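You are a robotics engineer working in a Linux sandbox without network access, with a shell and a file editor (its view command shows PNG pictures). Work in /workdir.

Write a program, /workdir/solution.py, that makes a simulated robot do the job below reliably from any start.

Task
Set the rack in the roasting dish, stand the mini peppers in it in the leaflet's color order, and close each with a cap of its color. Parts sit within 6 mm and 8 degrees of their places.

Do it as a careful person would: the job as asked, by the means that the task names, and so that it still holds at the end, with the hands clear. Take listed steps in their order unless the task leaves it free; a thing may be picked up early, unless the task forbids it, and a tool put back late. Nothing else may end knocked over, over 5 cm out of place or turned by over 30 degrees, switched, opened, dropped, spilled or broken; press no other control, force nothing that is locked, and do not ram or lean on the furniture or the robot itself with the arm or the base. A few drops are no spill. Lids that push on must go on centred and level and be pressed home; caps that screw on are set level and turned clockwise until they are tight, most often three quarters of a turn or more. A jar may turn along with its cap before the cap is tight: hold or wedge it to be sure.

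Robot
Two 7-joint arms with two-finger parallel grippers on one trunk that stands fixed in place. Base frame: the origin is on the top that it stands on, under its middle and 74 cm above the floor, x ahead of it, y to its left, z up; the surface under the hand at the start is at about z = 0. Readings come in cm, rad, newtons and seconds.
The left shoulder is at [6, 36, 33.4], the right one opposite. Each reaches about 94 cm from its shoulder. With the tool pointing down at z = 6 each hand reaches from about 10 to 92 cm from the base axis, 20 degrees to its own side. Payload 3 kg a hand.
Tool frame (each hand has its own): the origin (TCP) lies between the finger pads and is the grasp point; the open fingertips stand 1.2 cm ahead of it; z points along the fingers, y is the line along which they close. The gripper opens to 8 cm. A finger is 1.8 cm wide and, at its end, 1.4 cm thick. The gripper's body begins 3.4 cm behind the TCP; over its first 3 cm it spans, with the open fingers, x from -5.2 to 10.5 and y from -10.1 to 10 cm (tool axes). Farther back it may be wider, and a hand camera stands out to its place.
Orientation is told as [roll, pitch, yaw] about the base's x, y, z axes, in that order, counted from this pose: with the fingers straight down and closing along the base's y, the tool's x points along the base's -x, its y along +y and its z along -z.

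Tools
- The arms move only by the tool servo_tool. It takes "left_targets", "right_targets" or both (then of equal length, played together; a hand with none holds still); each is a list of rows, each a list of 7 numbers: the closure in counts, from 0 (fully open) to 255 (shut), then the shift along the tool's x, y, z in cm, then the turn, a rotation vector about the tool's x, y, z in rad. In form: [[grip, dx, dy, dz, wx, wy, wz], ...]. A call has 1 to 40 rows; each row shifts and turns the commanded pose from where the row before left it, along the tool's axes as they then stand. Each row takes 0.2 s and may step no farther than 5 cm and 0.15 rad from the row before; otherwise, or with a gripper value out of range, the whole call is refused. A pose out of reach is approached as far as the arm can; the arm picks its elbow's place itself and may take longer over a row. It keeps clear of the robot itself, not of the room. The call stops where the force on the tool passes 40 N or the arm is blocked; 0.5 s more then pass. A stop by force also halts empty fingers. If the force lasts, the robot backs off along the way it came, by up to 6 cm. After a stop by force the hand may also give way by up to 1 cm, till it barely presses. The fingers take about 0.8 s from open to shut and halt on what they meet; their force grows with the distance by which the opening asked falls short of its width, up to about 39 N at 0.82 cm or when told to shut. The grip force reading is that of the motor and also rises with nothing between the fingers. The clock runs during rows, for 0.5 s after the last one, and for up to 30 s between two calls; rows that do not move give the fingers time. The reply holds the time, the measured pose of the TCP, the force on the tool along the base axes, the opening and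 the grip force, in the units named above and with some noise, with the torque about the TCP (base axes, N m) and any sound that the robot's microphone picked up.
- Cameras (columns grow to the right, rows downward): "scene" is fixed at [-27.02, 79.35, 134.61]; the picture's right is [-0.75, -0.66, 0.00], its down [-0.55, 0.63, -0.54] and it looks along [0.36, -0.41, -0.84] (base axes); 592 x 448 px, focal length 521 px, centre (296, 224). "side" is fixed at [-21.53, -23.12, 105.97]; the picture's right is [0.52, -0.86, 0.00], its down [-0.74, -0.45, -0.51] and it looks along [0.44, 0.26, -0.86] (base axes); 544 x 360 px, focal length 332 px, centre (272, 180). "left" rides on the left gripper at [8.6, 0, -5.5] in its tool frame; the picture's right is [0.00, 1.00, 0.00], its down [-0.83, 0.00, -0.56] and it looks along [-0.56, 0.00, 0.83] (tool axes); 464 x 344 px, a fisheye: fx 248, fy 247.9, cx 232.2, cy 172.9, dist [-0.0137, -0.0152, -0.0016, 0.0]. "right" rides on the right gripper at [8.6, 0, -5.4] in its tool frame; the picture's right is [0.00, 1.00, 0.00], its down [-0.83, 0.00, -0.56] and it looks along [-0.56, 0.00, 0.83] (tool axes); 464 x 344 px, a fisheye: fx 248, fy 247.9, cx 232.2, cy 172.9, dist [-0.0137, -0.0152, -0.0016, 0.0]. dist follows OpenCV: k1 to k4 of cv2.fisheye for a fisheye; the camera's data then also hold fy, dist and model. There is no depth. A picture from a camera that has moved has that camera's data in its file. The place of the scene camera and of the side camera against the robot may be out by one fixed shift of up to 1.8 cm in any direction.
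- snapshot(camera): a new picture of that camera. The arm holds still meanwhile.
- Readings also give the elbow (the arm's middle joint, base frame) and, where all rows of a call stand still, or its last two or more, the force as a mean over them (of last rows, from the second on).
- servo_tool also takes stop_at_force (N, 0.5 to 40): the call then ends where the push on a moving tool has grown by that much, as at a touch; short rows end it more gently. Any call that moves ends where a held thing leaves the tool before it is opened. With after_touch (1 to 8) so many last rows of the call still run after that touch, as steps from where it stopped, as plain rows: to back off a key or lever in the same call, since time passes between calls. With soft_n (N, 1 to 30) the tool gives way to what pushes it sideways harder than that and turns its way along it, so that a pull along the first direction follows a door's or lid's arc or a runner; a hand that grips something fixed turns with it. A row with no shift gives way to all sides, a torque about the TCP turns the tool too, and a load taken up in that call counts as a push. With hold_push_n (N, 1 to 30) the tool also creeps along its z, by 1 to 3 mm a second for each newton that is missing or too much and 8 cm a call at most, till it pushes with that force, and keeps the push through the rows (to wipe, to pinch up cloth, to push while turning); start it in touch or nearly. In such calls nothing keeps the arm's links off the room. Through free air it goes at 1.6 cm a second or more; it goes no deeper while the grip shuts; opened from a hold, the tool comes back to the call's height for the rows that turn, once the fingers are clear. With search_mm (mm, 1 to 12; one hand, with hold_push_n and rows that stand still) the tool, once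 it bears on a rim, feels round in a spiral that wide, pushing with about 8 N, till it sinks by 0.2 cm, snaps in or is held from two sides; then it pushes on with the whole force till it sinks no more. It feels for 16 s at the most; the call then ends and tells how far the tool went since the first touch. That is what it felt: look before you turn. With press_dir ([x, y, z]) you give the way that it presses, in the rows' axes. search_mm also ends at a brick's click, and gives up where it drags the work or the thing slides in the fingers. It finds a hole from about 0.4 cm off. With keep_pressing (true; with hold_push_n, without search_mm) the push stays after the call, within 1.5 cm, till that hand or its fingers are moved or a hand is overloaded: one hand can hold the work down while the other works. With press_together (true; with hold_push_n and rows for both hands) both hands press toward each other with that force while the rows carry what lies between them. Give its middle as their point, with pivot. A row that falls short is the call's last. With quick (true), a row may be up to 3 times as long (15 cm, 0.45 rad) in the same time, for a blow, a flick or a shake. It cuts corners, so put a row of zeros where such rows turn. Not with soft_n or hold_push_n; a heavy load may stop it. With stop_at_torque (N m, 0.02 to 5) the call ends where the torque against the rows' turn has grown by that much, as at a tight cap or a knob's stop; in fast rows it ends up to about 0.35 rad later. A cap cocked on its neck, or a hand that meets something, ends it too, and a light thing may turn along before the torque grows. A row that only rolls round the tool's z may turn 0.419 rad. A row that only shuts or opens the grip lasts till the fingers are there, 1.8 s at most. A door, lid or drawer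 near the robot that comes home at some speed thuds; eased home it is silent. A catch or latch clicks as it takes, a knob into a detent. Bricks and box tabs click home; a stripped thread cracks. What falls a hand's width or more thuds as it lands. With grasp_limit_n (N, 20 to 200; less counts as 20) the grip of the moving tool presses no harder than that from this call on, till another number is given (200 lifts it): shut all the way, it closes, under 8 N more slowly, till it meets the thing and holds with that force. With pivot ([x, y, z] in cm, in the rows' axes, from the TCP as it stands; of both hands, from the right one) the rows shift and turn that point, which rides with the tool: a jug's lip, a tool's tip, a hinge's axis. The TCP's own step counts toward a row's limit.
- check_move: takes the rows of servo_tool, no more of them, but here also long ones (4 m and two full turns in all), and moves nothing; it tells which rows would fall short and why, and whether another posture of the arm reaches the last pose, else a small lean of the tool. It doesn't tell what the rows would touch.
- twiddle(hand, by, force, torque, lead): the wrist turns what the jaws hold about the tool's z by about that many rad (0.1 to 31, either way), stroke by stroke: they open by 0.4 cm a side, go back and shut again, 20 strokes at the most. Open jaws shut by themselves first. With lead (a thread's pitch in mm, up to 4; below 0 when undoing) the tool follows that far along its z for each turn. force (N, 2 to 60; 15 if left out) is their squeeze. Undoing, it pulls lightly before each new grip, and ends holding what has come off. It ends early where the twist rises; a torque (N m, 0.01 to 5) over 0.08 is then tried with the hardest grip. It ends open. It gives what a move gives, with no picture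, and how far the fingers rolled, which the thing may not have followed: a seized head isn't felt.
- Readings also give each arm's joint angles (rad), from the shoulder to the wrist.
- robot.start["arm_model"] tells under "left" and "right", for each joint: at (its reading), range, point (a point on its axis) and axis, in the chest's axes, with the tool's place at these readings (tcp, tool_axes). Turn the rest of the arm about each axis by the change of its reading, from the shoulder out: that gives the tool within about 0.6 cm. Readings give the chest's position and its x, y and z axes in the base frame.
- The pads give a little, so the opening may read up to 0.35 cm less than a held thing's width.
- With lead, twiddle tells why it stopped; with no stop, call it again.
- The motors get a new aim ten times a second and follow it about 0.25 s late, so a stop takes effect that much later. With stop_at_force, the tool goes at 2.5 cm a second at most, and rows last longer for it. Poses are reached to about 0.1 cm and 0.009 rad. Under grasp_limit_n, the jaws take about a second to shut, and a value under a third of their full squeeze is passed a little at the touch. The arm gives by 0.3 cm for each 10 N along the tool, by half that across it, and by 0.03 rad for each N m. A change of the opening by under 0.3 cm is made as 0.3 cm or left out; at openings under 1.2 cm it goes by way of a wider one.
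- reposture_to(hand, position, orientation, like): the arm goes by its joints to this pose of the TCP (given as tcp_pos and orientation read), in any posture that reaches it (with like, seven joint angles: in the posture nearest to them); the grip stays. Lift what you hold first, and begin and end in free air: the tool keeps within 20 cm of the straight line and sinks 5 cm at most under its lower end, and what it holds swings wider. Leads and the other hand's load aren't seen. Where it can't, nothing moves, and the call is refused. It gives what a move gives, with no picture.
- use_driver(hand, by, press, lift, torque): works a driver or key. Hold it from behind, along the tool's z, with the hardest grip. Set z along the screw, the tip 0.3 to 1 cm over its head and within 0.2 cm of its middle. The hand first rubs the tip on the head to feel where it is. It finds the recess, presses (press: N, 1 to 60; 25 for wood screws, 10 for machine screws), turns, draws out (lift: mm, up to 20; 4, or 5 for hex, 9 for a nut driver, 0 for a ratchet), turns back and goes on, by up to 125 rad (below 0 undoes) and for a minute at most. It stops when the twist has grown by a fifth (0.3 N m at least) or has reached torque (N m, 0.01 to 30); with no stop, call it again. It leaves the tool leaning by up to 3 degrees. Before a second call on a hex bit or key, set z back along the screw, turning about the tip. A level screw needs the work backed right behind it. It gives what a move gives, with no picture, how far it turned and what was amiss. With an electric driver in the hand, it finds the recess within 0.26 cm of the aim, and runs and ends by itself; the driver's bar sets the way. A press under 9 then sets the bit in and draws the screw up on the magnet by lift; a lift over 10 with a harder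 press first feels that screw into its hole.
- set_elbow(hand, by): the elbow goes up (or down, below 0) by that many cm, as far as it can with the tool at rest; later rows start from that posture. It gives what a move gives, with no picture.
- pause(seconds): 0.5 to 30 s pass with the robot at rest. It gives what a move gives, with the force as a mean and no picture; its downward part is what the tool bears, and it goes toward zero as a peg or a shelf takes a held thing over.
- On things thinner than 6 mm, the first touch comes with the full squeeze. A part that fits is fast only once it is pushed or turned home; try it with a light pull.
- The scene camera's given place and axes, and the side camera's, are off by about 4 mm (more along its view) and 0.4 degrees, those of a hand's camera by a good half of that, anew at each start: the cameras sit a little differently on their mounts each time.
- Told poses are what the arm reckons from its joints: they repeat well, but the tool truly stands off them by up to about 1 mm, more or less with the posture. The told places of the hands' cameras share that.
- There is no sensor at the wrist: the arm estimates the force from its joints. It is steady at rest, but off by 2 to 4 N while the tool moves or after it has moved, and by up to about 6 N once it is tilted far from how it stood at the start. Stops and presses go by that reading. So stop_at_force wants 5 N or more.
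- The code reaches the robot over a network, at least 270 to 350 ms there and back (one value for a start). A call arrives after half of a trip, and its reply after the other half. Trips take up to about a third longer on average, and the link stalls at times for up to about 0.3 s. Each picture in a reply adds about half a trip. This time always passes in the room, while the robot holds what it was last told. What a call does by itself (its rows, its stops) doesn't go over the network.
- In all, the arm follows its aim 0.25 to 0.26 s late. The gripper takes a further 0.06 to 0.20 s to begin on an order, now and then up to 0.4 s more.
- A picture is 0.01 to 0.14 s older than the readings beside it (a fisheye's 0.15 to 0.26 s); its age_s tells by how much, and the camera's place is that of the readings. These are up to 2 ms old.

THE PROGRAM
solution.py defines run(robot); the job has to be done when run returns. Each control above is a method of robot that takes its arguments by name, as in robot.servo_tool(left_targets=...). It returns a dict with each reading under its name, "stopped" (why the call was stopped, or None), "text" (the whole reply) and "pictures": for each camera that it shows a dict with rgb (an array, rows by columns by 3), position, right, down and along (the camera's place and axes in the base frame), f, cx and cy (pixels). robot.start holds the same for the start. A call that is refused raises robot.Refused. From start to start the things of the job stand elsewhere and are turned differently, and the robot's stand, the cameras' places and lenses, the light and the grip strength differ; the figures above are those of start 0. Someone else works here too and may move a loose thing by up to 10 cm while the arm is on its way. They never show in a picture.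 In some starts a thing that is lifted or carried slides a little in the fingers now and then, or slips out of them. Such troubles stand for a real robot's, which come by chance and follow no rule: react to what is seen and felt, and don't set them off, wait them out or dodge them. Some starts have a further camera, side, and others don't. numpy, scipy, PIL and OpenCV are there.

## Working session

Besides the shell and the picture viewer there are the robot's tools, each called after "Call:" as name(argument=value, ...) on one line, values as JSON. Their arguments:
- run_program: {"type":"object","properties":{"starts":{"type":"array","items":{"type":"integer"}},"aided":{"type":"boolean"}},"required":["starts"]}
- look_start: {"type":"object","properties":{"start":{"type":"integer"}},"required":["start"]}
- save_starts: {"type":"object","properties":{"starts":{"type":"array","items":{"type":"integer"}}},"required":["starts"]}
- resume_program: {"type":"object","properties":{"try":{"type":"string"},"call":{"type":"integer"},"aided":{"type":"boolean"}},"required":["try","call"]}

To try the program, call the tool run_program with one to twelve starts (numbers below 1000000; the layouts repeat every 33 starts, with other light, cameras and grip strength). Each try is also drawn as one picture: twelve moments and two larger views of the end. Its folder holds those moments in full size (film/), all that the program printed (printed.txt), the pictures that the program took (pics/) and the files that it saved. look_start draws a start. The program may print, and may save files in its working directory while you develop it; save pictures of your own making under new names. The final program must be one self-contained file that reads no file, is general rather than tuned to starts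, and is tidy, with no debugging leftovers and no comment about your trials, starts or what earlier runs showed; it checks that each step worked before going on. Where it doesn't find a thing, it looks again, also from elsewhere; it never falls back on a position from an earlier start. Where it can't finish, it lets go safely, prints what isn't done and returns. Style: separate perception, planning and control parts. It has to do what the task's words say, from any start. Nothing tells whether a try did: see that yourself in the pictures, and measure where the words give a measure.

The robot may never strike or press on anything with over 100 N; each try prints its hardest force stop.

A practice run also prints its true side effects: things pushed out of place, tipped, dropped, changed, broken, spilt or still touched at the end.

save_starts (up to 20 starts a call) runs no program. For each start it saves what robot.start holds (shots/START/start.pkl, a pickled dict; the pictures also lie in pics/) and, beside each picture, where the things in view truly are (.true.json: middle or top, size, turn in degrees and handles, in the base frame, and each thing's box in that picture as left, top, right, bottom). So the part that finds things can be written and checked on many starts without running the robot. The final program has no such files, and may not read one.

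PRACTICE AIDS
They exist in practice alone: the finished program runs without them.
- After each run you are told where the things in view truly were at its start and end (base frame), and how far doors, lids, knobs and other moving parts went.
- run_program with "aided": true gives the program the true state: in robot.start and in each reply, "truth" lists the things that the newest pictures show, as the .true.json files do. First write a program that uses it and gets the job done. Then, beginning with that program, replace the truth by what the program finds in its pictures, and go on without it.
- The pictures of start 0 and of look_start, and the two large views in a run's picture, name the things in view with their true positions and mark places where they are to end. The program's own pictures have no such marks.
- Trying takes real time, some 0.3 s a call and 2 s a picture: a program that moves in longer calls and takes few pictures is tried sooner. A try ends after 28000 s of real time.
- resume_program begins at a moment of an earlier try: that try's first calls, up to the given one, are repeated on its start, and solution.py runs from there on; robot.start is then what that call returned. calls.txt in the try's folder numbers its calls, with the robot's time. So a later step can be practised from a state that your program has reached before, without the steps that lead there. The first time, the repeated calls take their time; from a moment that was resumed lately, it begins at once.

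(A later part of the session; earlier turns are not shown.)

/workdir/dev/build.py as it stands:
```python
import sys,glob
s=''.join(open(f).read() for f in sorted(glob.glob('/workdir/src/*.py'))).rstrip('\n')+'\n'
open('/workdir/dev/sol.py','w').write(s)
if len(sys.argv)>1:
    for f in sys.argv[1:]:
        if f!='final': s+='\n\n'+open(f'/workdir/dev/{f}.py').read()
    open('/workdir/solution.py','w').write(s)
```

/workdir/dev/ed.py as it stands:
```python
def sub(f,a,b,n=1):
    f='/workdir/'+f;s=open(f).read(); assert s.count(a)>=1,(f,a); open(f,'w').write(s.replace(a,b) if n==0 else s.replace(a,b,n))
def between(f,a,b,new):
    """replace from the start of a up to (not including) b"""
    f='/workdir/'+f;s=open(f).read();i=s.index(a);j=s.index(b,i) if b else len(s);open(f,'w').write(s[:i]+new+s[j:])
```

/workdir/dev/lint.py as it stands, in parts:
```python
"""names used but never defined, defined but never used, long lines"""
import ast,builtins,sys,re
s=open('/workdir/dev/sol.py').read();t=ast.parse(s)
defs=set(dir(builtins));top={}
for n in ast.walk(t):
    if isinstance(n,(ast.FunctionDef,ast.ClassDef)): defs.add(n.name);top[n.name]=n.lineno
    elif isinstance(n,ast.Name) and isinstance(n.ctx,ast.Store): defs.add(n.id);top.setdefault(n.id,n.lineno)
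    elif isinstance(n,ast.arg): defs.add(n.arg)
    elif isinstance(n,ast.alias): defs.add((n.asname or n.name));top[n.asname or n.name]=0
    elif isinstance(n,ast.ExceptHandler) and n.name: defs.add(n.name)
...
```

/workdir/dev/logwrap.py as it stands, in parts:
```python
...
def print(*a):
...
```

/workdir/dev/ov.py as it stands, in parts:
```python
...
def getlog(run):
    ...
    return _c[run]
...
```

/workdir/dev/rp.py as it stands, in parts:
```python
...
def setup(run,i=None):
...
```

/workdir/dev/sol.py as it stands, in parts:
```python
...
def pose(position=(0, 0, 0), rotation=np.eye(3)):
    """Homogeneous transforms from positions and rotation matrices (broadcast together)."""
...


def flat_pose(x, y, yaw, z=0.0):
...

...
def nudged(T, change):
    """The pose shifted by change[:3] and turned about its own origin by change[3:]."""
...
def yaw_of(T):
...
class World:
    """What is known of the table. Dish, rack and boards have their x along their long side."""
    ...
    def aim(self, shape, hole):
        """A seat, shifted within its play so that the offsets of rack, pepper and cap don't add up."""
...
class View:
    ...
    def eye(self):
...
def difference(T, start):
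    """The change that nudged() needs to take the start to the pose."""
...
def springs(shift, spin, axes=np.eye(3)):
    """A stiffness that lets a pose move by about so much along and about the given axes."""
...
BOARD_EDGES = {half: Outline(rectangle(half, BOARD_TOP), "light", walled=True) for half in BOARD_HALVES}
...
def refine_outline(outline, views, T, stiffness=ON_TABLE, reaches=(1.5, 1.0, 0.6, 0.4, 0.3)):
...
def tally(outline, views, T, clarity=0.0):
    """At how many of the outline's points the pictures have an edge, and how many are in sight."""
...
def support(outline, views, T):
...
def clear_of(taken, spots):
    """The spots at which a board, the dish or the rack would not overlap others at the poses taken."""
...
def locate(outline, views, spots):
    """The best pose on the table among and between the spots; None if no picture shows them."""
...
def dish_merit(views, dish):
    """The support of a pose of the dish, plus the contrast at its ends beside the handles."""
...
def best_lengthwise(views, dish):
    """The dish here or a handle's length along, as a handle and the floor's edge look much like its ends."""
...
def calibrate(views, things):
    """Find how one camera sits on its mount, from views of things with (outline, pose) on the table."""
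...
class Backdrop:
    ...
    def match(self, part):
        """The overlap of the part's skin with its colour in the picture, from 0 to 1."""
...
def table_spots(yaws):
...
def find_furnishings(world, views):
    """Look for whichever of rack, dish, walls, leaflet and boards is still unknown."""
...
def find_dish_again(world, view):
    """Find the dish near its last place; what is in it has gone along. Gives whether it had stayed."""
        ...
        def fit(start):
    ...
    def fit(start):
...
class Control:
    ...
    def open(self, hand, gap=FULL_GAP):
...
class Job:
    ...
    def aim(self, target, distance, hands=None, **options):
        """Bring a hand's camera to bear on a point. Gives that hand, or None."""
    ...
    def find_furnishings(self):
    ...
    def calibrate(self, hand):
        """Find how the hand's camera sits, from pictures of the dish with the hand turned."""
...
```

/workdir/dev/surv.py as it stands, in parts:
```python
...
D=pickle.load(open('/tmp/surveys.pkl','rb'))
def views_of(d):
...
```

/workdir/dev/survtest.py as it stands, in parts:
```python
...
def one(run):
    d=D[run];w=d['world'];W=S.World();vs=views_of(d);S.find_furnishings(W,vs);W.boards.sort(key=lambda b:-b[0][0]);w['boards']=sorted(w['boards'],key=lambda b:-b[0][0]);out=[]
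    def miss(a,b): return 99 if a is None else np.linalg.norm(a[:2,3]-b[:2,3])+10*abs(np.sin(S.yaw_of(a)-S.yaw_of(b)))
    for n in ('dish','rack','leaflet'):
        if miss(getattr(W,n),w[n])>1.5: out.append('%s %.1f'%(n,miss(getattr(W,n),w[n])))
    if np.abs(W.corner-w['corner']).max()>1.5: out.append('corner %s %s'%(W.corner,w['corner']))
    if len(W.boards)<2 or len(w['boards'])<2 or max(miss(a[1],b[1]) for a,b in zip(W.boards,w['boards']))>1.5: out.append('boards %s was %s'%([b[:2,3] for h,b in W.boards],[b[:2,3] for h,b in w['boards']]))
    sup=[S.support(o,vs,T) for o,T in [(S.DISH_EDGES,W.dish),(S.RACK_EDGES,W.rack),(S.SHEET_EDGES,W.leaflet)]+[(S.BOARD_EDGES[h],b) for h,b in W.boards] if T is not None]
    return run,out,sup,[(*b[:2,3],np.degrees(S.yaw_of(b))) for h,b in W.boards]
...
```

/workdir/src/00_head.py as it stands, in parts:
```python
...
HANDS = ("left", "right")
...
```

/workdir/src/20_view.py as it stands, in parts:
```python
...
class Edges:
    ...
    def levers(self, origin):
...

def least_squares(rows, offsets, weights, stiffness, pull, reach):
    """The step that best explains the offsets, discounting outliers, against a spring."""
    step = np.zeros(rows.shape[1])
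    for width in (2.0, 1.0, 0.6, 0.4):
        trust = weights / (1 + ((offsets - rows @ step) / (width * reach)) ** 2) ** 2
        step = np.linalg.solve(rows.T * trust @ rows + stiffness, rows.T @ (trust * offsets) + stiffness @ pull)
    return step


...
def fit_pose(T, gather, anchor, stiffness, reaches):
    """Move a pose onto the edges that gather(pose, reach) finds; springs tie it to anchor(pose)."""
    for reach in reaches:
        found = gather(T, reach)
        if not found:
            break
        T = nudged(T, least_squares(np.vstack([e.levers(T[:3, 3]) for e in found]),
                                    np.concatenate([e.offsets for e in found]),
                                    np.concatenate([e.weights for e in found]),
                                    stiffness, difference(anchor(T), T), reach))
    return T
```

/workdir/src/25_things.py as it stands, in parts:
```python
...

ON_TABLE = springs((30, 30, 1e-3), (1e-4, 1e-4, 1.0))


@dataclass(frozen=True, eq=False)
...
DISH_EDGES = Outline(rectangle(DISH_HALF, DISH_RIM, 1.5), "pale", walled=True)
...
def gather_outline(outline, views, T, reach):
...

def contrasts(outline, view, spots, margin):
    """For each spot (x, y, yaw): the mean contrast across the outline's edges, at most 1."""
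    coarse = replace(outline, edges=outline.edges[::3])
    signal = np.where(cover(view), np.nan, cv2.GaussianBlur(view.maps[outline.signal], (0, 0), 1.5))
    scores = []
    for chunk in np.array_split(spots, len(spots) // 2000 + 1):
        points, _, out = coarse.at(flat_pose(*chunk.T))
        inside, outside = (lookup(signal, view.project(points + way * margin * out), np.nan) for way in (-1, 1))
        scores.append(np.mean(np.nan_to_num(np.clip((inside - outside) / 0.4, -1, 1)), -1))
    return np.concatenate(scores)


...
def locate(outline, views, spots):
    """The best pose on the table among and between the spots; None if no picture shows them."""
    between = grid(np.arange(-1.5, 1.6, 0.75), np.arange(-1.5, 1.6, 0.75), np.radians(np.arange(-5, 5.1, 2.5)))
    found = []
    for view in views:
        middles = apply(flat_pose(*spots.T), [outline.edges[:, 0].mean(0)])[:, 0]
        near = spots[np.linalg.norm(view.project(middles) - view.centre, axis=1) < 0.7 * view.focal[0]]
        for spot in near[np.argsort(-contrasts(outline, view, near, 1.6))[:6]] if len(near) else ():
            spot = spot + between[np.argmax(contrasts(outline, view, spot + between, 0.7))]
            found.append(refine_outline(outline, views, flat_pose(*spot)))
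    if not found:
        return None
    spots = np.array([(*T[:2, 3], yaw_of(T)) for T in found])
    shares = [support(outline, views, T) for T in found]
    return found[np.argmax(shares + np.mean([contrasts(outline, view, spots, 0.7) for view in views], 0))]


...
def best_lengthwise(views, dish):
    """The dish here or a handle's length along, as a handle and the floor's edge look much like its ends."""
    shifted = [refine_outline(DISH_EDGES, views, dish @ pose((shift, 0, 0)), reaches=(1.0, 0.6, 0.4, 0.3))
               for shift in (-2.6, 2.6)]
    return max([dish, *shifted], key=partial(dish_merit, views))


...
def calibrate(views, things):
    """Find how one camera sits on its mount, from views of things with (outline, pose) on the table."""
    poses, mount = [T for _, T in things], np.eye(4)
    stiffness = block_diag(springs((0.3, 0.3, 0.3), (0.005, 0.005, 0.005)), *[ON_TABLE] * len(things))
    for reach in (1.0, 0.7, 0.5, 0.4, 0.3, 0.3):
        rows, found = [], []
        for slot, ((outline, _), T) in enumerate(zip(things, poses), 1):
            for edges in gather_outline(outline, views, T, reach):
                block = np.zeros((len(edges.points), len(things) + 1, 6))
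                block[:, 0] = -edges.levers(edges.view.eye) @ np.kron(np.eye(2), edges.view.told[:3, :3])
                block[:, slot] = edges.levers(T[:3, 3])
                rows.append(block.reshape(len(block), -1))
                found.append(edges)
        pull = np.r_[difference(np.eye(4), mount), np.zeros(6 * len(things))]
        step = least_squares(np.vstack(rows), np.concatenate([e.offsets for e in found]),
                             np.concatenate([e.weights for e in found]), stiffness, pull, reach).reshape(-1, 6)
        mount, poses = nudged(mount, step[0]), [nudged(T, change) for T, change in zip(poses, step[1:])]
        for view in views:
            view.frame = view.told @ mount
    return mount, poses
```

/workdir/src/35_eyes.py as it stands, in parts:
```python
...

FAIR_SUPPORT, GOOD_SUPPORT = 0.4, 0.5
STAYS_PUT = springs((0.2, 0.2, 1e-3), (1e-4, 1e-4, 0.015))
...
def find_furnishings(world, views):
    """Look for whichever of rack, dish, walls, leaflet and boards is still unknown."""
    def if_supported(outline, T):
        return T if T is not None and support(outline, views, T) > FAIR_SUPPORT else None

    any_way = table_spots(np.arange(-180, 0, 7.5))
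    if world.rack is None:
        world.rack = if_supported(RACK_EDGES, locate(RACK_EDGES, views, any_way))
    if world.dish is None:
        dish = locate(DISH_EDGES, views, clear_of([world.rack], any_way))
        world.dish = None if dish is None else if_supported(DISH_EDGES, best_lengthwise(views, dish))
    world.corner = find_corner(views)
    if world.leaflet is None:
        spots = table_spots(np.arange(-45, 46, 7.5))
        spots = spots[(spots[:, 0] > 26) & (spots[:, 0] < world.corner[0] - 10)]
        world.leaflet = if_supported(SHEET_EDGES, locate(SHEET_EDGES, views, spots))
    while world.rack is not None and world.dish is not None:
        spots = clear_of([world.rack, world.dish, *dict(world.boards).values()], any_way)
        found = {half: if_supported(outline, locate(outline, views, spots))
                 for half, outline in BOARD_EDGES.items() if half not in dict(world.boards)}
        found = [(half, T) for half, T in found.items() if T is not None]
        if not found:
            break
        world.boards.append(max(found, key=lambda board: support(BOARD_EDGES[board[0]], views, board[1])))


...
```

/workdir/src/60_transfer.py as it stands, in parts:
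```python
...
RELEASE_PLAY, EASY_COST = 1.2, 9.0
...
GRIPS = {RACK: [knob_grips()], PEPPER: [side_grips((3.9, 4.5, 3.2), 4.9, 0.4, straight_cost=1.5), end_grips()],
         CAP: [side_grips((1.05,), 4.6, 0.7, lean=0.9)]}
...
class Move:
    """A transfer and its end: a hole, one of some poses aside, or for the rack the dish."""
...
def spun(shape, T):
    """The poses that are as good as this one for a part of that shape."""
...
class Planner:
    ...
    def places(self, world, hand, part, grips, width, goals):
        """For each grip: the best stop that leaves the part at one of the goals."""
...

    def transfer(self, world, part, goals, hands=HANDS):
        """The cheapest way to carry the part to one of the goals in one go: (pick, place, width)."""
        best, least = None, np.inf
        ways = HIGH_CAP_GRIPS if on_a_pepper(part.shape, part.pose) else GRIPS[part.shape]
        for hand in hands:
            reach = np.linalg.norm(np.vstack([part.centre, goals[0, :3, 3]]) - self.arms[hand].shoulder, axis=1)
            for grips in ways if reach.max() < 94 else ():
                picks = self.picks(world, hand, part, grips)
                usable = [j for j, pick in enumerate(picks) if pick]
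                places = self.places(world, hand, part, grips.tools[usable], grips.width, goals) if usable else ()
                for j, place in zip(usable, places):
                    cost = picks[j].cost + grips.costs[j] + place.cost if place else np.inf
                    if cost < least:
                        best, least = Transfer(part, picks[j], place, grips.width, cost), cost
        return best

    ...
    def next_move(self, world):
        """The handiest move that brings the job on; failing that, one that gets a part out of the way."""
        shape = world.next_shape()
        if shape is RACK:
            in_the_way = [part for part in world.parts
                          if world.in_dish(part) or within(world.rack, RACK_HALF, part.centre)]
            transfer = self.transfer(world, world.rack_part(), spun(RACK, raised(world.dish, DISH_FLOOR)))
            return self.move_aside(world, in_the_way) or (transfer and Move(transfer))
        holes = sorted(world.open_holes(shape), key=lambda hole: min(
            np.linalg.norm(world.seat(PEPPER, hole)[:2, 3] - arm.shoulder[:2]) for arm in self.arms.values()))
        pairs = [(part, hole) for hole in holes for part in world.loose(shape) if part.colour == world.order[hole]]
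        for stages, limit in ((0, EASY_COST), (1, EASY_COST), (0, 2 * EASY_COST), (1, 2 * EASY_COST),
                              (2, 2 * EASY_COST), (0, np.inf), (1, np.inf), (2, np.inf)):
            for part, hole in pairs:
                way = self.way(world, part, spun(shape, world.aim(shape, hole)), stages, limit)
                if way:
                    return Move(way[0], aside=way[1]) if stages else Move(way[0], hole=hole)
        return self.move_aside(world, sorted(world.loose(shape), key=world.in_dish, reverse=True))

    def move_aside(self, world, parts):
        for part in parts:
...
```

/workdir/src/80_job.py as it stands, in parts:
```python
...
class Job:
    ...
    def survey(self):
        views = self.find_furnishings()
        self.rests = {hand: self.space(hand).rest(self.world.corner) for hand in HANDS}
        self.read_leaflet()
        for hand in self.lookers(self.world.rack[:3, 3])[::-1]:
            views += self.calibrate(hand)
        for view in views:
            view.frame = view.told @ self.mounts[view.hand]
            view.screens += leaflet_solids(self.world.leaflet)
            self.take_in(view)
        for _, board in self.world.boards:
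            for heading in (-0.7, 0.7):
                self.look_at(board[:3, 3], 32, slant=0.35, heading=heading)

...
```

```bash
cd /workdir; cat dev/tr.sh; head -40 runs/025_start70/trace.txt | cut -c1-200; cd dev; cat > q.py <<'E'
from surv import *
d=D['025_start70']
for t,h,r in d['log'][:4]:
    p=r['pictures'][h];print(t,h,p['f'],p['fy'],p['cx'],p['cy'],p['dist'],p['position'],p.get('age_s'))
G=getlog('025_start70')
for e in G['start'].get('truth',[]): 
    if 'pepper' not in str(e.get('name')) : print(e)
print([ (k,v['dish'][:3,3]) for k,v in list(G['worlds'].items())[:12]])
for run in list(D)[-12:]:
    print(run,[(h,round(r['pictures'][h]['f'],1)) for t,h,r in D[run]['log'][:2]])
E
python3 q.py | cut -c1-600
```

```text
#!/bin/bash
# tr.sh RUN from to [width]
awk -F'[# ]' -v a=$2 -v b=$3 '/^#/{on=($2>=a && $2<=b)} on' /workdir/runs/$1/trace.txt | sed -E 's/ dish\[[^]]*\]//; s/ rack\[[^]]*\]//; s/ t[0-9]+ c[0-9]+ +/ /; s/, /,/g; s/take_in -> //' | cut -c1-${4:-190}
#1 t2 c0    repos right [34.63, -27.97, 33.66] gap 7.99 F [0.6, 1.0, 1.5]   
#3 t4 c0    repos left [36.56, 17.95, 33.69] gap 7.99 F [1.4, 1.1, 0.4]   
#5 t8 c0    repos left [36.64, 61.92, 33.69] gap 7.99 F [0.6, 0.6, 1.9]   
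#7 t16 c6    repos right [20.58, -7.98, 33.67] gap 7.99 F [0.0, 1.2, 0.3]   
#9 t21 c9    repos right [22.59, -40.01, 33.7] gap 7.99 F [-1.1, 1.3, 1.9]   
#11 t28 c12    repos right [50.61, -38.0, 33.7] gap 7.99 F [-0.5, 1.0, 1.9]   
#13 t35 c17    repos right [48.58, -9.97, 33.66] gap 7.99 F [-0.3, -0.7, 2.4]   
#15 t45 c24    repos left [18.62, 19.98, 33.63] gap 7.99 F [1.4, 1.2, 1.1]   
#17 t58 c34    repos left [42.05, 60.99, 43.43] gap 7.99 F [-0.6, -0.2, -0.1]   
#18 t60 c34    repos right [44.64, 3.24, 21.92] gap 7.99 F [0.0, 1.1, 0.6]   
#20 t63 c34    repos right [34.01, 21.23, 21.72] gap 7.99 F [-0.2, 1.0, -0.3]   
#22 t66 c35    repos right [35.95, 23.53, 21.68] gap 7.99 F [1.1, 1.5, 0.7]   
#24 t69 c35    repos right [33.43, 27.27, 21.7] gap 7.99 F [-1.5, -1.3, 0.8]   
#26 t73 c35    repos right [43.96, 1.51, 53.56] gap 7.99 F [-0.7, 1.7, 0.0]   
#27 t76 c35    repos right [36.0, -36.78, 43.42] gap 7.99 F [-1.0, 1.1, 2.7]   
#28 t79 c35    repos left [33.3, 21.66, 21.72] gap 7.99 F [-0.7, -0.7, 0.2]   
#30 t82 c35    repos left [35.89, 24.8, 21.72] gap 7.99 F [-0.3, -0.1, -0.7]   
#32 t85 c35    repos left [33.22, 27.1, 29.21] gap 7.99 F [-0.4, 0.2, -0.1]   
#33 t85 c36 take_in -> pic14 8P 0C dish[32.75, 26.98, -88.64] rack[27.4, 65.18, 0.0, -90.18]
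#33 t85 c37 take_in -> pic14 7P 2C dish[32.75, 26.98, -88.64] rack[27.4, 65.18, 0.0, -90.18]
#33 t85 c38 take_in -> pic14 7P 9C dish[32.75, 26.98, -88.64] rack[27.4, 65.18, 0.0, -90.18]
#33 t85 c39 take_in -> pic14 8P 8C dish[32.75, 26.98, -88.64] rack[27.4, 65.18, 0.0, -90.18]
#33 t85 c39 take_in -> pic14 8P 8C dish[32.75, 26.98, -88.64] rack[27.4, 65.18, 0.0, -90.18]
#33 t85 c39 take_in -> pic14 8P 8C dish[32.75, 26.98, -88.64] rack[27.4, 65.18, 0.0, -90.18]
#33 t85 c39 take_in -> pic14 8P 8C dish[32.75, 26.98, -88.64] rack[27.4, 65.18, 0.0, -90.18]
#33 t85 c40 take_in -> pic14 8P 8C dish[32.75, 26.98, -88.64] rack[27.4, 65.18, 0.0, -90.18]
#33 t85 c40 take_in -> pic14 8P 8C dish[32.75, 26.98, -88.64] rack[27.4, 65.18, 0.0, -90.18]
#33 t85 c41 take_in -> pic14 8P 8C dish[32.75, 26.98, -88.64] rack[27.4, 65.18, 0.0, -90.18]
#33 t85 c41 take_in -> pic14 8P 8C dish[32.75, 26.98, -88.64] rack[27.4, 65.18, 0.0, -90.18]
#33 t85 c41 take_in -> pic14 8P 8C dish[32.75, 26.98, -88.64] rack[27.4, 65.18, 0.0, -90.18]
#33 t85 c42 take_in -> pic14 8P 8C dish[32.75, 26.98, -88.64] rack[27.4, 65.18, 0.0, -90.18]
#33 t85 c42 take_in -> pic14 8P 8C dish[32.75, 26.98, -88.64] rack[27.4, 65.18, 0.0, -90.18]
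#34 t94 c42    repos left [32.41, 25.5, 26.66] gap 7.99 F [0.9, -0.1, -0.1]   
#35 t97 c42    repos left [31.29, 24.54, 23.67] gap 7.99 F [-1.8, 0.2, 1.3]   
#36 t97 c42 take_in -> pic15 8P 8C dish[32.75, 27.1, -88.62] rack[27.4, 65.18, 0.0, -90.18]
#37 t99 c42    repos left [31.36, 22.54, 23.64] gap 7.99 F [0.3, 0.3, -0.3]   
#38 t101 c42    repos left [31.32, 20.62, 23.7] gap 7.99 F [-2.7, 0.9, 0.3]   
#39 t101 c43 take_in -> pic16 8P 8C dish[32.76, 27.0, -88.59] rack[27.4, 65.18, 0.0, -90.18]
#40 t104 c43    repos left [45.19, 33.55, 27.07] gap 7.99 F [-2.2, 0.1, 0.4]   
#41 t107 c43    repos left [50.14, 61.54, 23.69] gap 7.99 F [0.4, -1.4, -0.1]   
#2 right 248.0 247.9 232.2 172.9 [-0.01 -0.02 -0.    0.  ] [ 27.61 -28.02  41.19] 0.166
#4 left 248.0 247.9 232.2 172.9 [-0.01 -0.02 -0.    0.  ] [29.59 17.86 41.11] 0.229
#6 left 248.0 247.9 232.2 172.9 [-0.01 -0.02 -0.    0.  ] [29.68 61.81 41.09] 0.236
#8 right 248.0 247.9 232.2 172.9 [-0.01 -0.02 -0.    0.  ] [13.54 -8.06 41.21] 0.188
{'name': 'cream roasting dish', 'centre': [32.9, 24.8, 1.7], 'size': [40.4, 19.0, 3.4], 'yaw': -88.0, 'tilt': 0, 'foot_top_z': [0.0, 3.4]}
[(14, array([32.75, 26.98,  0.  ])), (15, array([32.75, 27.1 ,  0.  ])), (16, array([32.76, 27.  ,  0.  ])), (17, array([32.76, 27.  ,  0.  ])), (18, array([32.76, 27.  ,  0.  ])), (19, array([32.76, 27.  ,  0.  ])), (20, array([32.76, 27.  ,  0.  ])), (21, array([32.76, 27.  ,  0.  ])), (22, array([32.76, 27.  ,  0.  ])), (23, array([32.76, 27.  ,  0.  ])), (25, array([32.81, 24.73, -0.  ])), (26, array([32.74, 24.88,  0.  ]))]
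028_start210 [('right', 248.0), ('left', 248.0)]
029_start211 [('right', 248.0), ('left', 248.0)]
029_start212 [('right', 248.0), ('left', 248.0)]
029_start213 [('right', 248.0), ('left', 248.0)]
029_start214 [('right', 248.0), ('left', 248.0)]
029_start215 [('right', 248.0), ('left', 248.0)]
029_start216 [('right', 248.0), ('left', 248.0)]
029_start217 [('right', 248.0), ('left', 248.0)]
029_start218 [('right', 248.0), ('left', 248.0)]
029_start219 [('right', 248.0), ('left', 248.0)]
029_start220 [('right', 248.0), ('left', 248.0)]
029_start221 [('right', 248.0), ('left', 248.0)]
```

```bash
cd /workdir/dev; export OMP_NUM_THREADS=1; cat logwrap.py 2>/dev/null | head -90; ls
```

```text
import pickle as _pk, time as _tm, traceback as _tb, builtins as _bi
_run = run
_OUT = []
def _t(*a):
    _OUT.append('#%d t%.0f c%.0f ' % (LOG.n, LOG.state['t'], _tm.process_time() - _T0) + ' '.join(str(x) for x in a))
def print(*a):
    _t('PRINT', *a); _bi.print('#%d' % LOG.n, *a)
def _r(x, n=1): return np.round(np.asarray(x, float), n).tolist()
def _p(p): return '%s c%s tilt%.0f s%.2f v%d' % (p, _r(p.centre, 2), np.degrees(tilt_of(p.pose)), p.score, len(p.views)) + ('' if p.proven else ' UNPROVEN')
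def _stop(s): return '%s tcp%s z%s cost%.1f' % (s.hand, _r(s.tool[:3, 3]), _r(s.tool[:3, 2], 2), s.cost)
class _Logged:
    def __init__(s, r):
        s._r = r; s.start = r.start; s.Refused = r.Refused; s.log = []; s.state = r.start; s.n = 0; s.worlds = {}; s.qs = {}; s.likes = {}
    def __getattr__(s, name):
        def call(**kw):
            s.n += 1
            if 'like' in kw: s.likes[s.n] = kw['like']
            try: rep = getattr(s._r, name)(**kw)
            except s.Refused as e:
                _t('REFUSED', name, kw.get('hand'), _r(kw.get('position', 0)), _r(kw.get('like', 0), 2), e); raise
            if 'left_tcp_pos' in rep: s.state = rep; s.qs[s.n] = {h: rep[h + '_joint angles'] for h in HANDS}
            h = kw.get('hand') or kw.get('camera') or ('left' if 'left_targets' in kw else 'right')
            if name != 'snapshot':
                _t('  ', name[:5], h, _r(rep[h + '_tcp_pos'], 2), 'gap', rep[h + '_finger_gap'], 'F', _r(rep[h + '_ft_force']),
                   {k: v for k, v in kw.items() if k not in ('left_targets', 'right_targets', 'hand', 'position', 'orientation', 'like')} or '',
                   'dq%s' % _r(np.array(rep[h + '_joint angles']) - kw['like'], 1) if 'like' in kw and np.abs(np.array(rep[h + '_joint angles']) - kw['like']).max() > 0.15 else '',
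                   'STOP ' + rep['stopped'][:150] if rep.get('stopped') else '')
            extra = [l for l in rep['text'].split('\n') if not l.startswith(('left', 'right', 'chest', 't:', 'head', 'taken', 'stopped', 'stops so far', 'hardest press'))]
            if extra: _t('TEXT', extra)
            if name == 'snapshot':
                rep['state'] = {k: v for k, v in s.state.items() if k not in ('pictures', 'truth', 'text', 'arm_model')}
                s.log.append(('#%d' % s.n, kw['camera'], rep))
            return rep
        return call
def _wrap(cls, name, before=None, after=None):
    f = getattr(cls, name)
    def g(self, *a, **k):
        m = before and before(self, *a, **k)
        if m is not None: _t(name, m)
        out = f(self, *a, **k)
        if after:
            m = after(self, out, *a, **k)
            if m is not None: _t(name, '->', m)
        return out
    setattr(cls, name, g)
def _dump(job):
    w = job.world
    return dict(corner=w.corner, leaflet=w.leaflet, order=w.order, dish=w.dish, rack=w.rack, boards=list(w.boards), mounts=dict(job.mounts),
                parts=[(p.shape.name, p.colour, p.pose, p.score, len(p.views)) for p in w.parts],
                load=job.load and (job.load.part.shape.name, job.load.part.colour, job.carried().pose, job.load.part.score))
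def _after_look(job, view, *a, **k):
    LOG.worlds[len(LOG.log) - 1] = _dump(job); w = job.world
    m = 'pic%d %dP %dC dish%s' % (len(LOG.log) - 1, sum(p.shape is PEPPER for p in w.parts), sum(p.shape is CAP for p in w.parts), _r([*w.dish[:2, 3], np.degrees(yaw_of(w.dish))], 2))
    if w.rack is not None: m += ' rack%s' % _r([*w.rack[:3, 3], np.degrees(yaw_of(w.rack))], 2)
    if job.load: m += ' LOAD ' + _p(job.carried()) + ' intool%s' % _r(job.load.in_tool[:3, 3], 2)
    return m
_wrap(Job, 'take_in', after=_after_look)
_wrap(Job, 'clear_up', before=lambda j: str(j.world.doubts) + _after_look(j, None) if j.world.doubts else None)
_wrap(Job, 'survey', after=lambda j, o: '\n   '.join([str(j.world.order)] + [_p(p) for p in j.world.parts]))
_wrap(Job, 'take', before=lambda j, t, *a: _p(t.part) + ' | ' + _stop(t.pick) + ' | ' + _stop(t.place))
_wrap(Job, 'release', before=lambda j, *a: _p(j.carried()))
_wrap(Job, 'plan_place', after=lambda j, o, *a: _stop(o) if o else 'None')
_wrap(Job, 'search', before=lambda j, *a: '')
_wrap(Planner, 'next_move', after=lambda j, o, *a: o and '%s hole %s cost %.1f' % (o.transfer.part, o.hole, o.transfer.cost))
_wrap(Job, 'stand_back', before=lambda j: '\n   '.join([''] + [_p(p) for p in j.world.parts]))
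def run(robot):
    global LOG, _T0
    LOG = _Logged(robot); _T0 = _tm.process_time()
    try: _run(LOG)
    except Exception: print(_tb.format_exc()[-1200:])
    finally:
        _pk.dump(dict(start=robot.start, log=LOG.log, worlds=LOG.worlds, qs=LOG.qs, likes=LOG.likes), open('log.pkl', 'wb')); open('trace.txt', 'w').write('\n'.join(_OUT) + '\n')
        _bi.print('cpu %.0f' % (_tm.process_time() - _T0), 'pics', len(LOG.log), 't', LOG.state['t'])
base.py
build.py
bump.py
cam.py
caps.py
cock.py
cock2.py
colstat.py
data.py
drag.py
e1.py
e2.py
e3.py
e4.py
e5.py
e6.py
e7.py
e8.py
ed.py
evalone.py
evalparts.py
fitrule.py
fitshape.py
hits.sh
insp.py
judge.py
kin.py
labels.py
lint.py
logwrap.py
maps.py
mksurv.py
mlp.py
mont.py
mounts.pkl
ov.py
parts.pkl
q.py
q2.py
rp.py
scatter.py
showlog.py
sol.py
summ.py
surv.py
survtest.py
t1.py
t2.py
tr.sh
wb.py
wire.py
worlds.pkl
x.py
```

```bash
cd /workdir/dev; export OMP_NUM_THREADS=1; cat > q.py <<'E'
from surv import *
A=[]
for run,d in D.items():
    for h,m in d['world']['mounts'].items():
        v=S.difference(m,np.eye(4));A.append(v)
        if np.abs(v[:3]).max()>0.55 or not v.any(): print(run,h,v[:3],np.degrees(v[3:]))
A=np.array(A);print(A[:,:3].mean(0),A[:,:3].std(0),np.degrees(A[:,3:].mean(0)),np.degrees(A[:,3:].std(0)))
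E
python3 q.py
```

```text
017_start13 right [ 0.24 -0.01 -0.55] [-0.01  0.12  0.02]
018_start21 left [-0.02  0.12  0.72] [-0.15 -0.01 -0.  ]
025_start70 left [0.15 0.05 0.99] [-0.06  0.08  0.01]
025_start97 left [0.21 0.12 0.68] [0.08 0.19 0.03]
029_start217 left [ 0.13  0.09 -0.57] [0.02 0.06 0.01]
[0.07 0.07 0.03] [0.13 0.12 0.27] [-0.01  0.02  0.  ] [0.08 0.07 0.01]
```

```bash
cd /workdir/dev; export OMP_NUM_THREADS=1; cat > q.py <<'E'
from surv import *
from multiprocessing import Pool
LOOSE=S.springs((0.3,0.3,0.6),(1e-4,1e-4,0.005))
def likeness(o,vs,T):
    t=[S.tally(o,[v],S.refine_outline(o,[v],T,LOOSE,(1.0,0.6,0.4))) for v in vs]
    h,n=np.sum(t,0);return h/(n+15)
any_way = S.table_spots(np.arange(-180, 0, 7.5))
def one(run):
    d=D[run];w=d['world'];vs=views_of(d);W=S.World();S.find_furnishings(W,vs)
    if W.dish is None: W.dish=S.locate(S.DISH_EDGES,vs,S.clear_of([W.rack],any_way))
    things=[(S.DISH_EDGES,W.dish),(S.RACK_EDGES,W.rack),(S.SHEET_EDGES,W.leaflet)]+[(S.BOARD_EDGES[h],b) for h,b in sorted(W.boards,key=lambda b:-b[0][0])]
    if len(things)<5: things+=[things[0]]*2
    true=[(S.support(o,vs,T),likeness(o,vs,T)) for o,T in things]
    false=[]
    for k,(o,T) in enumerate(things):
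        if k==2: sp=S.table_spots(np.arange(-45,46,7.5));sp=sp[(sp[:,0]>26)&(sp[:,0]<W.corner[0]-10)&(np.linalg.norm(sp[:,:2]-T[:2,3],axis=1)>25)]
        else: sp=S.clear_of([T]+([W.rack] if k!=1 else [])+([W.dish]+[b for h,b in W.boards] if k>2 else []),any_way)
        F=S.locate(o,vs,sp);false.append((S.support(o,vs,F),likeness(o,vs,F)))
    return true,false
runs=list(D)[-36:]+['025_start70','025_start97','018_start21']
with Pool(2) as p: R=np.array(p.map(one,runs))
print('true min\n',R[:,0].min(0).T,'\ntrue 10%\n',np.percentile(R[:,0],10,0).T,'\nfalse max\n',R[:,1].max(0).T,'\nfalse 90%\n',np.percentile(R[:,1],90,0).T)
print(R[-3:,0].transpose(0,2,1))
E
time python3 q.py
```

```text
true min
 [[0.38 0.56 0.57 0.38 0.38]
 [0.9  0.95 0.8  0.76 0.74]] 
true 10%
 [[0.69 0.83 0.61 0.57 0.63]
 [0.91 0.96 0.84 0.79 0.78]] 
false max
 [[0.73 0.46 0.66 0.62 0.62]
 [0.72 0.62 0.64 0.71 0.71]] 
false 90%
 [[0.68 0.4  0.62 0.51 0.47]
 [0.69 0.52 0.62 0.55 0.55]]
[[[0.38 0.56 0.6  0.38 0.38]
  [0.92 0.96 0.86 0.92 0.92]]

 [[0.75 0.9  0.83 0.88 0.63]
  [0.91 0.96 0.86 0.88 0.79]]

 [[0.77 0.87 0.83 0.83 0.64]
  [0.91 0.97 0.84 0.84 0.82]]]
real	4m7.188s
user	7m53.844s
sys	0m3.031s
```

```bash
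cd /workdir/dev; export OMP_NUM_THREADS=1; cat > x.py <<'E'
from ed import *
sub('src/25_things.py','''ON_TABLE = springs((30, 30, 1e-3), (1e-4, 1e-4, 1.0))
''','''ON_TABLE = springs((30, 30, 1e-3), (1e-4, 1e-4, 1.0))
MOUNT_PLAY = springs((0.3, 0.3, 0.6), (1e-4, 1e-4, 0.005))     # how a camera's play shifts what it sees
''')
sub('src/25_things.py','''def contrasts(outline, view, spots, margin):''','''def likeness(outline, views, T):
    """The support, allowing each picture's camera to sit a little off on its mount."""
    hits, in_sight = np.sum([tally(outline, [view], refine_outline(outline, [view], T, MOUNT_PLAY, (1.0, 0.6, 0.4)))
                             for view in views], 0)
    return hits / (in_sight + 15)


def contrasts(outline, view, spots, margin):''')
sub('src/25_things.py','''    shares = [support(outline, views, T) for T in found]
''','''    shares = [likeness(outline, views, T) for T in found]
''')
sub('src/25_things.py','springs((0.3, 0.3, 0.3), (0.005, 0.005, 0.005))','springs((0.3, 0.3, 0.45), (0.005, 0.005, 0.005))')
sub('src/35_eyes.py','''    def if_supported(outline, T):
        return T if T is not None and support(outline, views, T) > FAIR_SUPPORT else None
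''','''    def if_likely(outline, T):
        return T if T is not None and likeness(outline, views, T) > FAIR_LIKENESS else None
''')
sub('src/35_eyes.py','if_supported(','if_likely(',0)
sub('src/35_eyes.py','key=lambda board: support(BOARD','key=lambda board: likeness(BOARD')
sub('src/35_eyes.py','FAIR_SUPPORT, GOOD_SUPPORT = 0.4, 0.5','FAIR_SUPPORT, GOOD_SUPPORT, FAIR_LIKENESS = 0.4, 0.5, 0.6')
sub('dev/survtest.py','sup=[S.support(','sup=[S.likeness(')
E
python3 x.py; cd ..; python3 dev/build.py; cd dev; time python3 survtest.py
```

```text
025_start70 ['dish 2.9', 'boards [array([ 29.14, -17.72]), array([47.83, 63.54])] was [array([33.59, 22.57]), array([47.83, 63.54])]'] [0.92 0.96 0.86 0.89 0.68]
027_start35 ['corner [ 73.25 -52.75] [ 55.74 -54.01]'] [0.91 0.96 0.9  0.9  0.82]
029_start215 ['boards [array([ 26.01, -24.63]), array([42.81, 58.11])] was [array([43.77, 58.64]), array([42.82, 72.65])]'] [0.92 0.96 0.86 0.79 0.9 ]
support min [0.9  0.95 0.8  0.76 0.68] 5% [0.91 0.95 0.83 0.79 0.76] median [0.92 0.96 0.88 0.86 0.83]
[[ 23.77 -32.73 -98.48]
 [ 42.4   49.82 -96.27]] [[ 30.51 -16.64 -87.22]
 [ 51.19  64.75 -86.19]]
real	6m26.639s
user	11m51.563s
sys	0m3.012s
```

```bash
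cd /workdir/dev; export OMP_NUM_THREADS=1; cat > q.py <<'E'
from surv import *
f=lambda T: None if T is None else (T[:2,3].round(2),round(float(np.degrees(S.yaw_of(T))),1))
G=getlog('025_start70');W=S.World();S.find_furnishings(W,views_of(D['025_start70']));print(f(W.dish))
print([(i,t,h) for i,(t,h,r) in enumerate(G['log'][:16])])
for ids in ([9,10,11],[12,13,14]):
    vs=views_of(dict(start=G['start'],log=[G['log'][i] for i in ids]))
    print(S.find_dish_again(W,vs[1]),f(W.dish))
    mount,(dish,)=S.calibrate(vs,[(S.DISH_EDGES,S.best_lengthwise(vs,W.dish))])
    print(S.difference(mount,np.eye(4))[:3],f(dish),[S.support(S.DISH_EDGES,[v],dish) for v in vs]);W.dish=dish
E
python3 q.py; cd ..; grep -n "next_move\|PRINT" runs/029_start218/trace.txt | tail -20 | cut -c1-170; grep -h next_move runs/02[5-9]*/trace.txt | wc -l
```

```text
(array([32.54, 24.19]), -88.2)
[(0, '#2', 'right'), (1, '#4', 'left'), (2, '#6', 'left'), (3, '#8', 'right'), (4, '#10', 'right'), (5, '#12', 'right'), (6, '#14', 'right'), (7, '#16', 'left'), (8, '#19', 'right'), (9, '#21', 'right'), (10, '#23', 'right'), (11, '#25', 'right'), (12, '#29', 'left'), (13, '#31', 'left'), (14, '#33', 'left'), (15, '#36', 'left')]
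True (array([32.91, 24.45]), -88.6)
[ 0.04 -0.12  0.17] (array([32.78, 24.76]), -88.6) [np.float64(0.8297872340425532), np.float64(0.8425925925925926), np.float64(0.8229166666666666)]
False (array([32.15, 27.49]), -88.6)
[0.15 0.06 1.01] (array([32.75, 26.98]), -88.6) [np.float64(0.8202247191011236), np.float64(0.7818181818181819), np.float64(0.6902654867256637)]
391:#323 t673 c119 next_move -> orange pepper hole 0 cost 4.0
411:#338 t708 c127 next_move -> green pepper hole None cost 5.2
435:#357 t751 c131 next_move -> green pepper hole 1 cost 3.6
454:#371 t783 c138 next_move -> yellow pepper hole None cost 8.8
476:#388 t818 c140 next_move -> yellow pepper hole 2 cost 6.6
499:#408 t857 c145 PRINT Trying again: the yellow pepper can't be taken as it lies.
584:#488 t1001 c169 next_move -> yellow pepper hole 2 cost 7.2
685:#581 t1186 c194 PRINT Trying again: no pepper can be brought to its place.
759:#650 t1318 c1169 next_move -> green pepper hole None cost 4.2
764:#654 t1354 c1170 PRINT Trying again: the green pepper is not where it was.
765:#654 t1354 c1715 next_move -> green pepper hole None cost 4.4
798:#681 t1442 c2964 next_move -> green pepper hole None cost 0.7
822:#700 t1511 c4227 next_move -> green pepper hole None cost 0.7
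852:#724 t1591 c4238 next_move -> green pepper hole 6 cost 3.6
891:#758 t1672 c4254 PRINT Trying again: no steady way to take the green pepper was found.
892:#758 t1672 c4257 next_move -> green pepper hole 6 cost 5.0
929:#790 t1754 c4276 next_move -> green pepper hole 6 cost 5.0
966:#822 t1836 c4294 next_move -> green pepper hole 6 cost 5.0
1067:#902 t2008 c4318 PRINT Trying again: the green pepper could not be set down there.
1106:#914 t2035 c4319 PRINT Not in place: yellow pepper 3, green pepper 7, orange cap 1, green cap 2, yellow cap 3, red cap 4, red cap 5, yellow cap 6, green cap 7, orang
730
```

```bash
cd /workdir/dev; export OMP_NUM_THREADS=1; cat > q.py <<'E'
from surv import *
f=lambda T: None if T is None else (T[:2,3].round(2),round(float(np.degrees(S.yaw_of(T))),1))
G=getlog('025_start70')
for ids in ([9,10,11],[12,13,14]):
  for sh in (-2.6,0,2.6):
    vs=views_of(dict(start=G['start'],log=[G['log'][i] for i in ids]))
    T=S.flat_pose(32.9,24.8,np.radians(-88.4))@S.pose((sh,0,0))
    m1=S.dish_merit([vs[1]],S.refine_outline(S.DISH_EDGES,[vs[1]],T,reaches=(1.0,.6,.4,.3)))
    m3=S.dish_merit(vs,S.refine_outline(S.DISH_EDGES,vs,T,reaches=(1.0,.6,.4,.3)))
    mount,(dish,)=S.calibrate(vs,[(S.DISH_EDGES,T)])
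    print(sh,round(m1,2),round(m3,2),S.difference(mount,np.eye(4))[:3],f(dish),round(S.support(S.DISH_EDGES,vs,dish),2),round(S.dish_merit(vs,dish),2))
E
python3 q.py; grep -n "calibrate(" ../src/*.py
```

```text
-2.6 1.15 1.0 [ 0.04 -0.12  0.17] (array([32.78, 26.7 ]), -88.6) 0.86 1.1
0 1.49 1.34 [ 0.04 -0.12  0.17] (array([32.78, 24.76]), -88.6) 0.93 1.49
2.6 0.88 0.96 [ 0.05 -0.1   0.16] (array([32.9 , 22.37]), -88.6) 0.85 0.95
-2.6 0.97 0.75 [0.15 0.06 1.01] (array([32.75, 26.98]), -88.6) 0.84 1.06
0 0.59 0.58 [0.18 0.02 1.02] (array([32.83, 24.7 ]), -88.6) 0.93 1.68
2.6 0.88 0.6 [0.18 0.02 0.98] (array([32.89, 22.36]), -88.6) 0.81 0.91
../src/25_things.py:200:def calibrate(views, things):
../src/80_job.py:211:            views += self.calibrate(hand)
../src/80_job.py:232:    def calibrate(self, hand):
../src/80_job.py:240:            mount, (dish,) = calibrate(views, [(DISH_EDGES, best_lengthwise(views, self.world.dish))])
```

```bash
cd /workdir/dev; export OMP_NUM_THREADS=1; cat > x.py <<'E'
from ed import *
between('src/25_things.py','def calibrate(views, things):',None,'''def fit_mount(views, dish):
    """Fit a camera's place on its mount and the dish's pose to views of it: (merit, mount, dish)."""
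    mount, stiffness = np.eye(4), block_diag(springs((0.3, 0.3, 0.45), (0.005, 0.005, 0.005)), ON_TABLE)
    remount(views, mount)
    for reach in (1.0, 0.7, 0.5, 0.4, 0.3, 0.3):
        found = gather_outline(DISH_EDGES, views, dish, reach)
        if not found:
            break
        rows = [np.c_[-e.levers(e.view.eye) @ np.kron(np.eye(2), e.view.told[:3, :3]), e.levers(dish[:3, 3])]
                for e in found]
        step = least_squares(np.vstack(rows), found, stiffness, np.r_[difference(np.eye(4), mount), np.zeros(6)], reach)
        mount, dish = nudged(mount, step[:6]), nudged(dish, step[6:])
        remount(views, mount)
    return dish_merit(views, dish), mount, dish


def calibrate(views, dish):
    """The camera's mount and the dish's pose that suit the views best, the dish's ends being in doubt."""
    fits = [fit_mount(views, dish @ pose((shift, 0, 0))) for shift in (0, -HANDLE_SHIFT, HANDLE_SHIFT)]
    _, mount, dish = max(fits, key=lambda fit: fit[0])
    remount(views, mount)
    return mount, dish


def remount(views, mount):
    for view in views:
        view.frame = view.told @ mount


''')
sub('src/25_things.py','for shift in (-2.6, 2.6)]','for shift in (-HANDLE_SHIFT, HANDLE_SHIFT)]')
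sub('src/25_things.py','''     # how a camera's play shifts what it sees
''','''     # how a camera's play shifts what it sees
HANDLE_SHIFT = 2.6
''')
sub('src/20_view.py','''def least_squares(rows, offsets, weights, stiffness, pull, reach):
    """The step that best explains the offsets, discounting outliers, against a spring."""
    step = np.zeros(rows.shape[1])
''','''def least_squares(rows, found, stiffness, pull, reach):
    """The step that best explains the offsets of the edges found, discounting outliers, against a spring."""
    offsets, weights = np.concatenate([e.offsets for e in found]), np.concatenate([e.weights for e in found])
    step = np.zeros(rows.shape[1])
''')
sub('src/20_view.py','''        T = nudged(T, least_squares(np.vstack([e.levers(T[:3, 3]) for e in found]),
                                    np.concatenate([e.offsets for e in found]),
                                    np.concatenate([e.weights for e in found]),
                                    stiffness, difference(anchor(T), T), reach))
''','''        rows = np.vstack([e.levers(T[:3, 3]) for e in found])
        T = nudged(T, least_squares(rows, found, stiffness, difference(anchor(T), T), reach))
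''')
sub('src/80_job.py','mount, (dish,) = calibrate(views, [(DISH_EDGES, best_lengthwise(views, self.world.dish))])','mount, dish = calibrate(views, self.world.dish)')
sub('src/80_job.py','''            view.frame = view.told @ self.mounts[view.hand]
''','''            remount([view], self.mounts[view.hand])
''')
E
python3 x.py; cd ..; grep -n "least_squares" src/*.py; python3 dev/build.py; python3 dev/lint.py; cd dev; cat > q.py <<'E'
from surv import *
import glob,re
f=lambda T: None if T is None else (T[:2,3].round(2),round(float(np.degrees(S.yaw_of(T))),1))
G=getlog('025_start70');W=S.World();S.find_furnishings(W,views_of(D['025_start70']));print(f(W.dish))
for ids in ([9,10,11],[12,13,14]):
    vs=views_of(dict(start=G['start'],log=[G['log'][i] for i in ids]))
    print(S.find_dish_again(W,vs[1]),f(W.dish))
    mount,dish=S.calibrate(vs,W.dish)
    print(S.difference(mount,np.eye(4))[:3],f(dish),[S.support(S.DISH_EDGES,[v],dish) for v in vs]);W.dish=dish
out=[]
for fn in glob.glob('/workdir/runs/02[3-9]*/trace.txt'):
    c0=0
    for l in open(fn):
        m=re.match(r'#(\d+) t\d+ c(\d+) (.*)',l)
        if not m: continue
        c=int(m[2])
        if m[3].startswith('next_move'): out.append((c-c0,fn.split('/')[-2],m[1],m[3][:50]))
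        c0=c
for o in sorted(out)[::-1][:22]: print(o)
E
python3 q.py
```

```text
src/20_view.py:155:def least_squares(rows, found, stiffness, pull, reach):
src/20_view.py:183:        T = nudged(T, least_squares(rows, found, stiffness, difference(anchor(T), T), reach))
src/25_things.py:211:        step = least_squares(np.vstack(rows), found, stiffness, np.r_[difference(np.eye(4), mount), np.zeros(6)], reach)
undefined set()
unused []
long [] lines 2548
(array([32.54, 24.19]), -88.2)
True (array([32.91, 24.45]), -88.6)
[ 0.04 -0.12  0.17] (array([32.78, 24.76]), -88.6) [np.float64(0.8297872340425532), np.float64(0.8425925925925926), np.float64(0.8229166666666666)]
False (array([32.15, 27.49]), -88.6)
[0.18 0.02 1.02] (array([32.83, 24.7 ]), -88.6) [np.float64(0.8314606741573034), np.float64(0.8411214953271028), np.float64(0.8495575221238938)]
(1255, '029_start218', '700', 'next_move -> green pepper hole None cost 0.7')
(1242, '029_start218', '681', 'next_move -> green pepper hole None cost 0.7')
(953, '029_start218', '650', 'next_move -> green pepper hole None cost 4.2')
(545, '029_start218', '654', 'next_move -> green pepper hole None cost 4.4')
(8, '028_start202', '165', 'next_move -> green pepper hole None cost 6.7')
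(6, '029_start218', '822', 'next_move -> green pepper hole 6 cost 5.0')
(6, '029_start218', '790', 'next_move -> green pepper hole 6 cost 5.0')
(6, '029_start216', '181', 'next_move -> yellow pepper hole None cost 3.2')
(6, '028_start207', '173', 'next_move -> yellow pepper hole None cost 5.7')
(6, '028_start202', '201', 'next_move -> green pepper hole None cost 5.9')
(6, '025_start97', '180', 'next_move -> red pepper hole None cost 6.1')
(6, '025_start97', '146', 'next_move -> yellow pepper hole None cost 6.1')
(5, '029_start221', '164', 'next_move -> orange pepper hole 0 cost 2.9')
(5, '029_start218', '371', 'next_move -> yellow pepper hole None cost 8.8')
(5, '029_start218', '338', 'next_move -> green pepper hole None cost 5.2')
(5, '029_start215', '249', 'next_move -> red pepper hole None cost 23.0')
(5, '028_start207', '145', 'next_move -> green pepper hole 1 cost 3.3')
(5, '028_start204', '185', 'next_move -> green pepper hole None cost 5.1')
(5, '028_start202', '256', 'next_move -> yellow pepper hole None cost 6.8')
(5, '028_start202', '218', 'next_move -> green pepper hole None cost 5.1')
(5, '028_start202', '151', 'next_move -> orange pepper hole 0 cost 3.1')
(5, '028_start200', '158', 'next_move -> yellow pepper hole None cost 6.2')
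```

```bash
cd /workdir/dev; export OMP_NUM_THREADS=1; head -30 ../src/00_head.py; cat > x.py <<'E'
from ed import *
sub('src/60_transfer.py','''        for stages, limit in ((0, EASY_COST), (1, EASY_COST), (0, 2 * EASY_COST), (1, 2 * EASY_COST),
                              (2, 2 * EASY_COST), (0, np.inf), (1, np.inf), (2, np.inf)):
            for part, hole in pairs:
                way = self.way(world, part, spun(shape, world.aim(shape, hole)), stages, limit)
                if way:
                    return Move(way[0], aside=way[1]) if stages else Move(way[0], hole=hole)
''','''        for stages, limit in ((0, EASY_COST), (1, EASY_COST), (0, 2 * EASY_COST), (1, 2 * EASY_COST),
                              (2, 2 * EASY_COST), (0, np.inf), (1, np.inf), (2, np.inf)):
            for part, hole in list(pairs):
                goals = spun(shape, world.aim(shape, hole))
                if (stages, limit) == (1, EASY_COST) and not self.can_place(world, part, goals):
                    pairs.remove((part, hole))
                elif way := self.way(world, part, goals, stages, limit):
                    return Move(way[0], aside=way[1]) if stages else Move(way[0], hole=hole)
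''')
sub('src/60_transfer.py','''    def transfer(self, world, part, goals, hands=HANDS):''','''    def can_place(self, world, part, goals):
        """Whether any grip at all could leave the part at one of the goals."""
        return any(any(self.places(world, hand, part, grips.tools, grips.width, goals))
                   for grips in GRIPS[part.shape] for hand in HANDS)

    def transfer(self, world, part, goals, hands=HANDS):''')
E
python3 x.py; cd ..; python3 dev/build.py; python3 --version; cd dev; cat > q.py <<'E'
from rp import *
G=getlog('029_start218')
for n in (650,681,338,371):
    i=max(k for k,(t,h,r) in enumerate(G['log']) if int(t[1:])<=n)
    W,P=setup('029_start218',i);t=time.time();m=P.next_move(W);print(n,round(time.time()-t,1),m and (str(m.transfer.part),m.hole,m.transfer.cost),flush=True)
E
timeout 500 python3 q.py
```

```text
"""Dish of stuffed peppers: rack into the dish, peppers into the rack, caps onto the peppers.

The file has four parts: perception (hand-camera pictures to poses), planning (postures, grasps
and collision-free paths), control (moves and grips that are checked) and the job itself.
Lengths are in cm and angles in rad, in the base frame unless a comment says otherwise.
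"""
from contextlib import suppress
from dataclasses import dataclass, field, replace
from functools import lru_cache, partial
from operator import itemgetter

import cv2
import numpy as np
from scipy.linalg import block_diag
from scipy.ndimage import gaussian_filter1d, map_coordinates
from scipy.sparse.csgraph import dijkstra
from scipy.spatial.transform import Rotation

HANDS = ("left", "right")
UP = np.array([0.0, 0.0, 1.0])
TOOL_DOWN = np.diag([-1.0, 1.0, -1.0])


class StepFailed(Exception):
    """A step did not work out; the job looks again and goes on from what it sees."""


class NoWay(StepFailed):
    """An arm can't get to a posture."""

Python 3.13.15
650 2.0 ('green pepper', None, np.float64(4.20822955641132))
681 4.4 ('green pepper', None, np.float64(0.6659893515116244))
338 5.8 ('green pepper', None, np.float64(5.203941524539573))
371 6.2 ('yellow pepper', None, np.float64(8.776356116707678))
```

```bash
cd /workdir; export OMP_NUM_THREADS=1; python3 dev/build.py logwrap; python3 dev/lint.py
```

```text
undefined set()
unused []
long [] lines 2555
```

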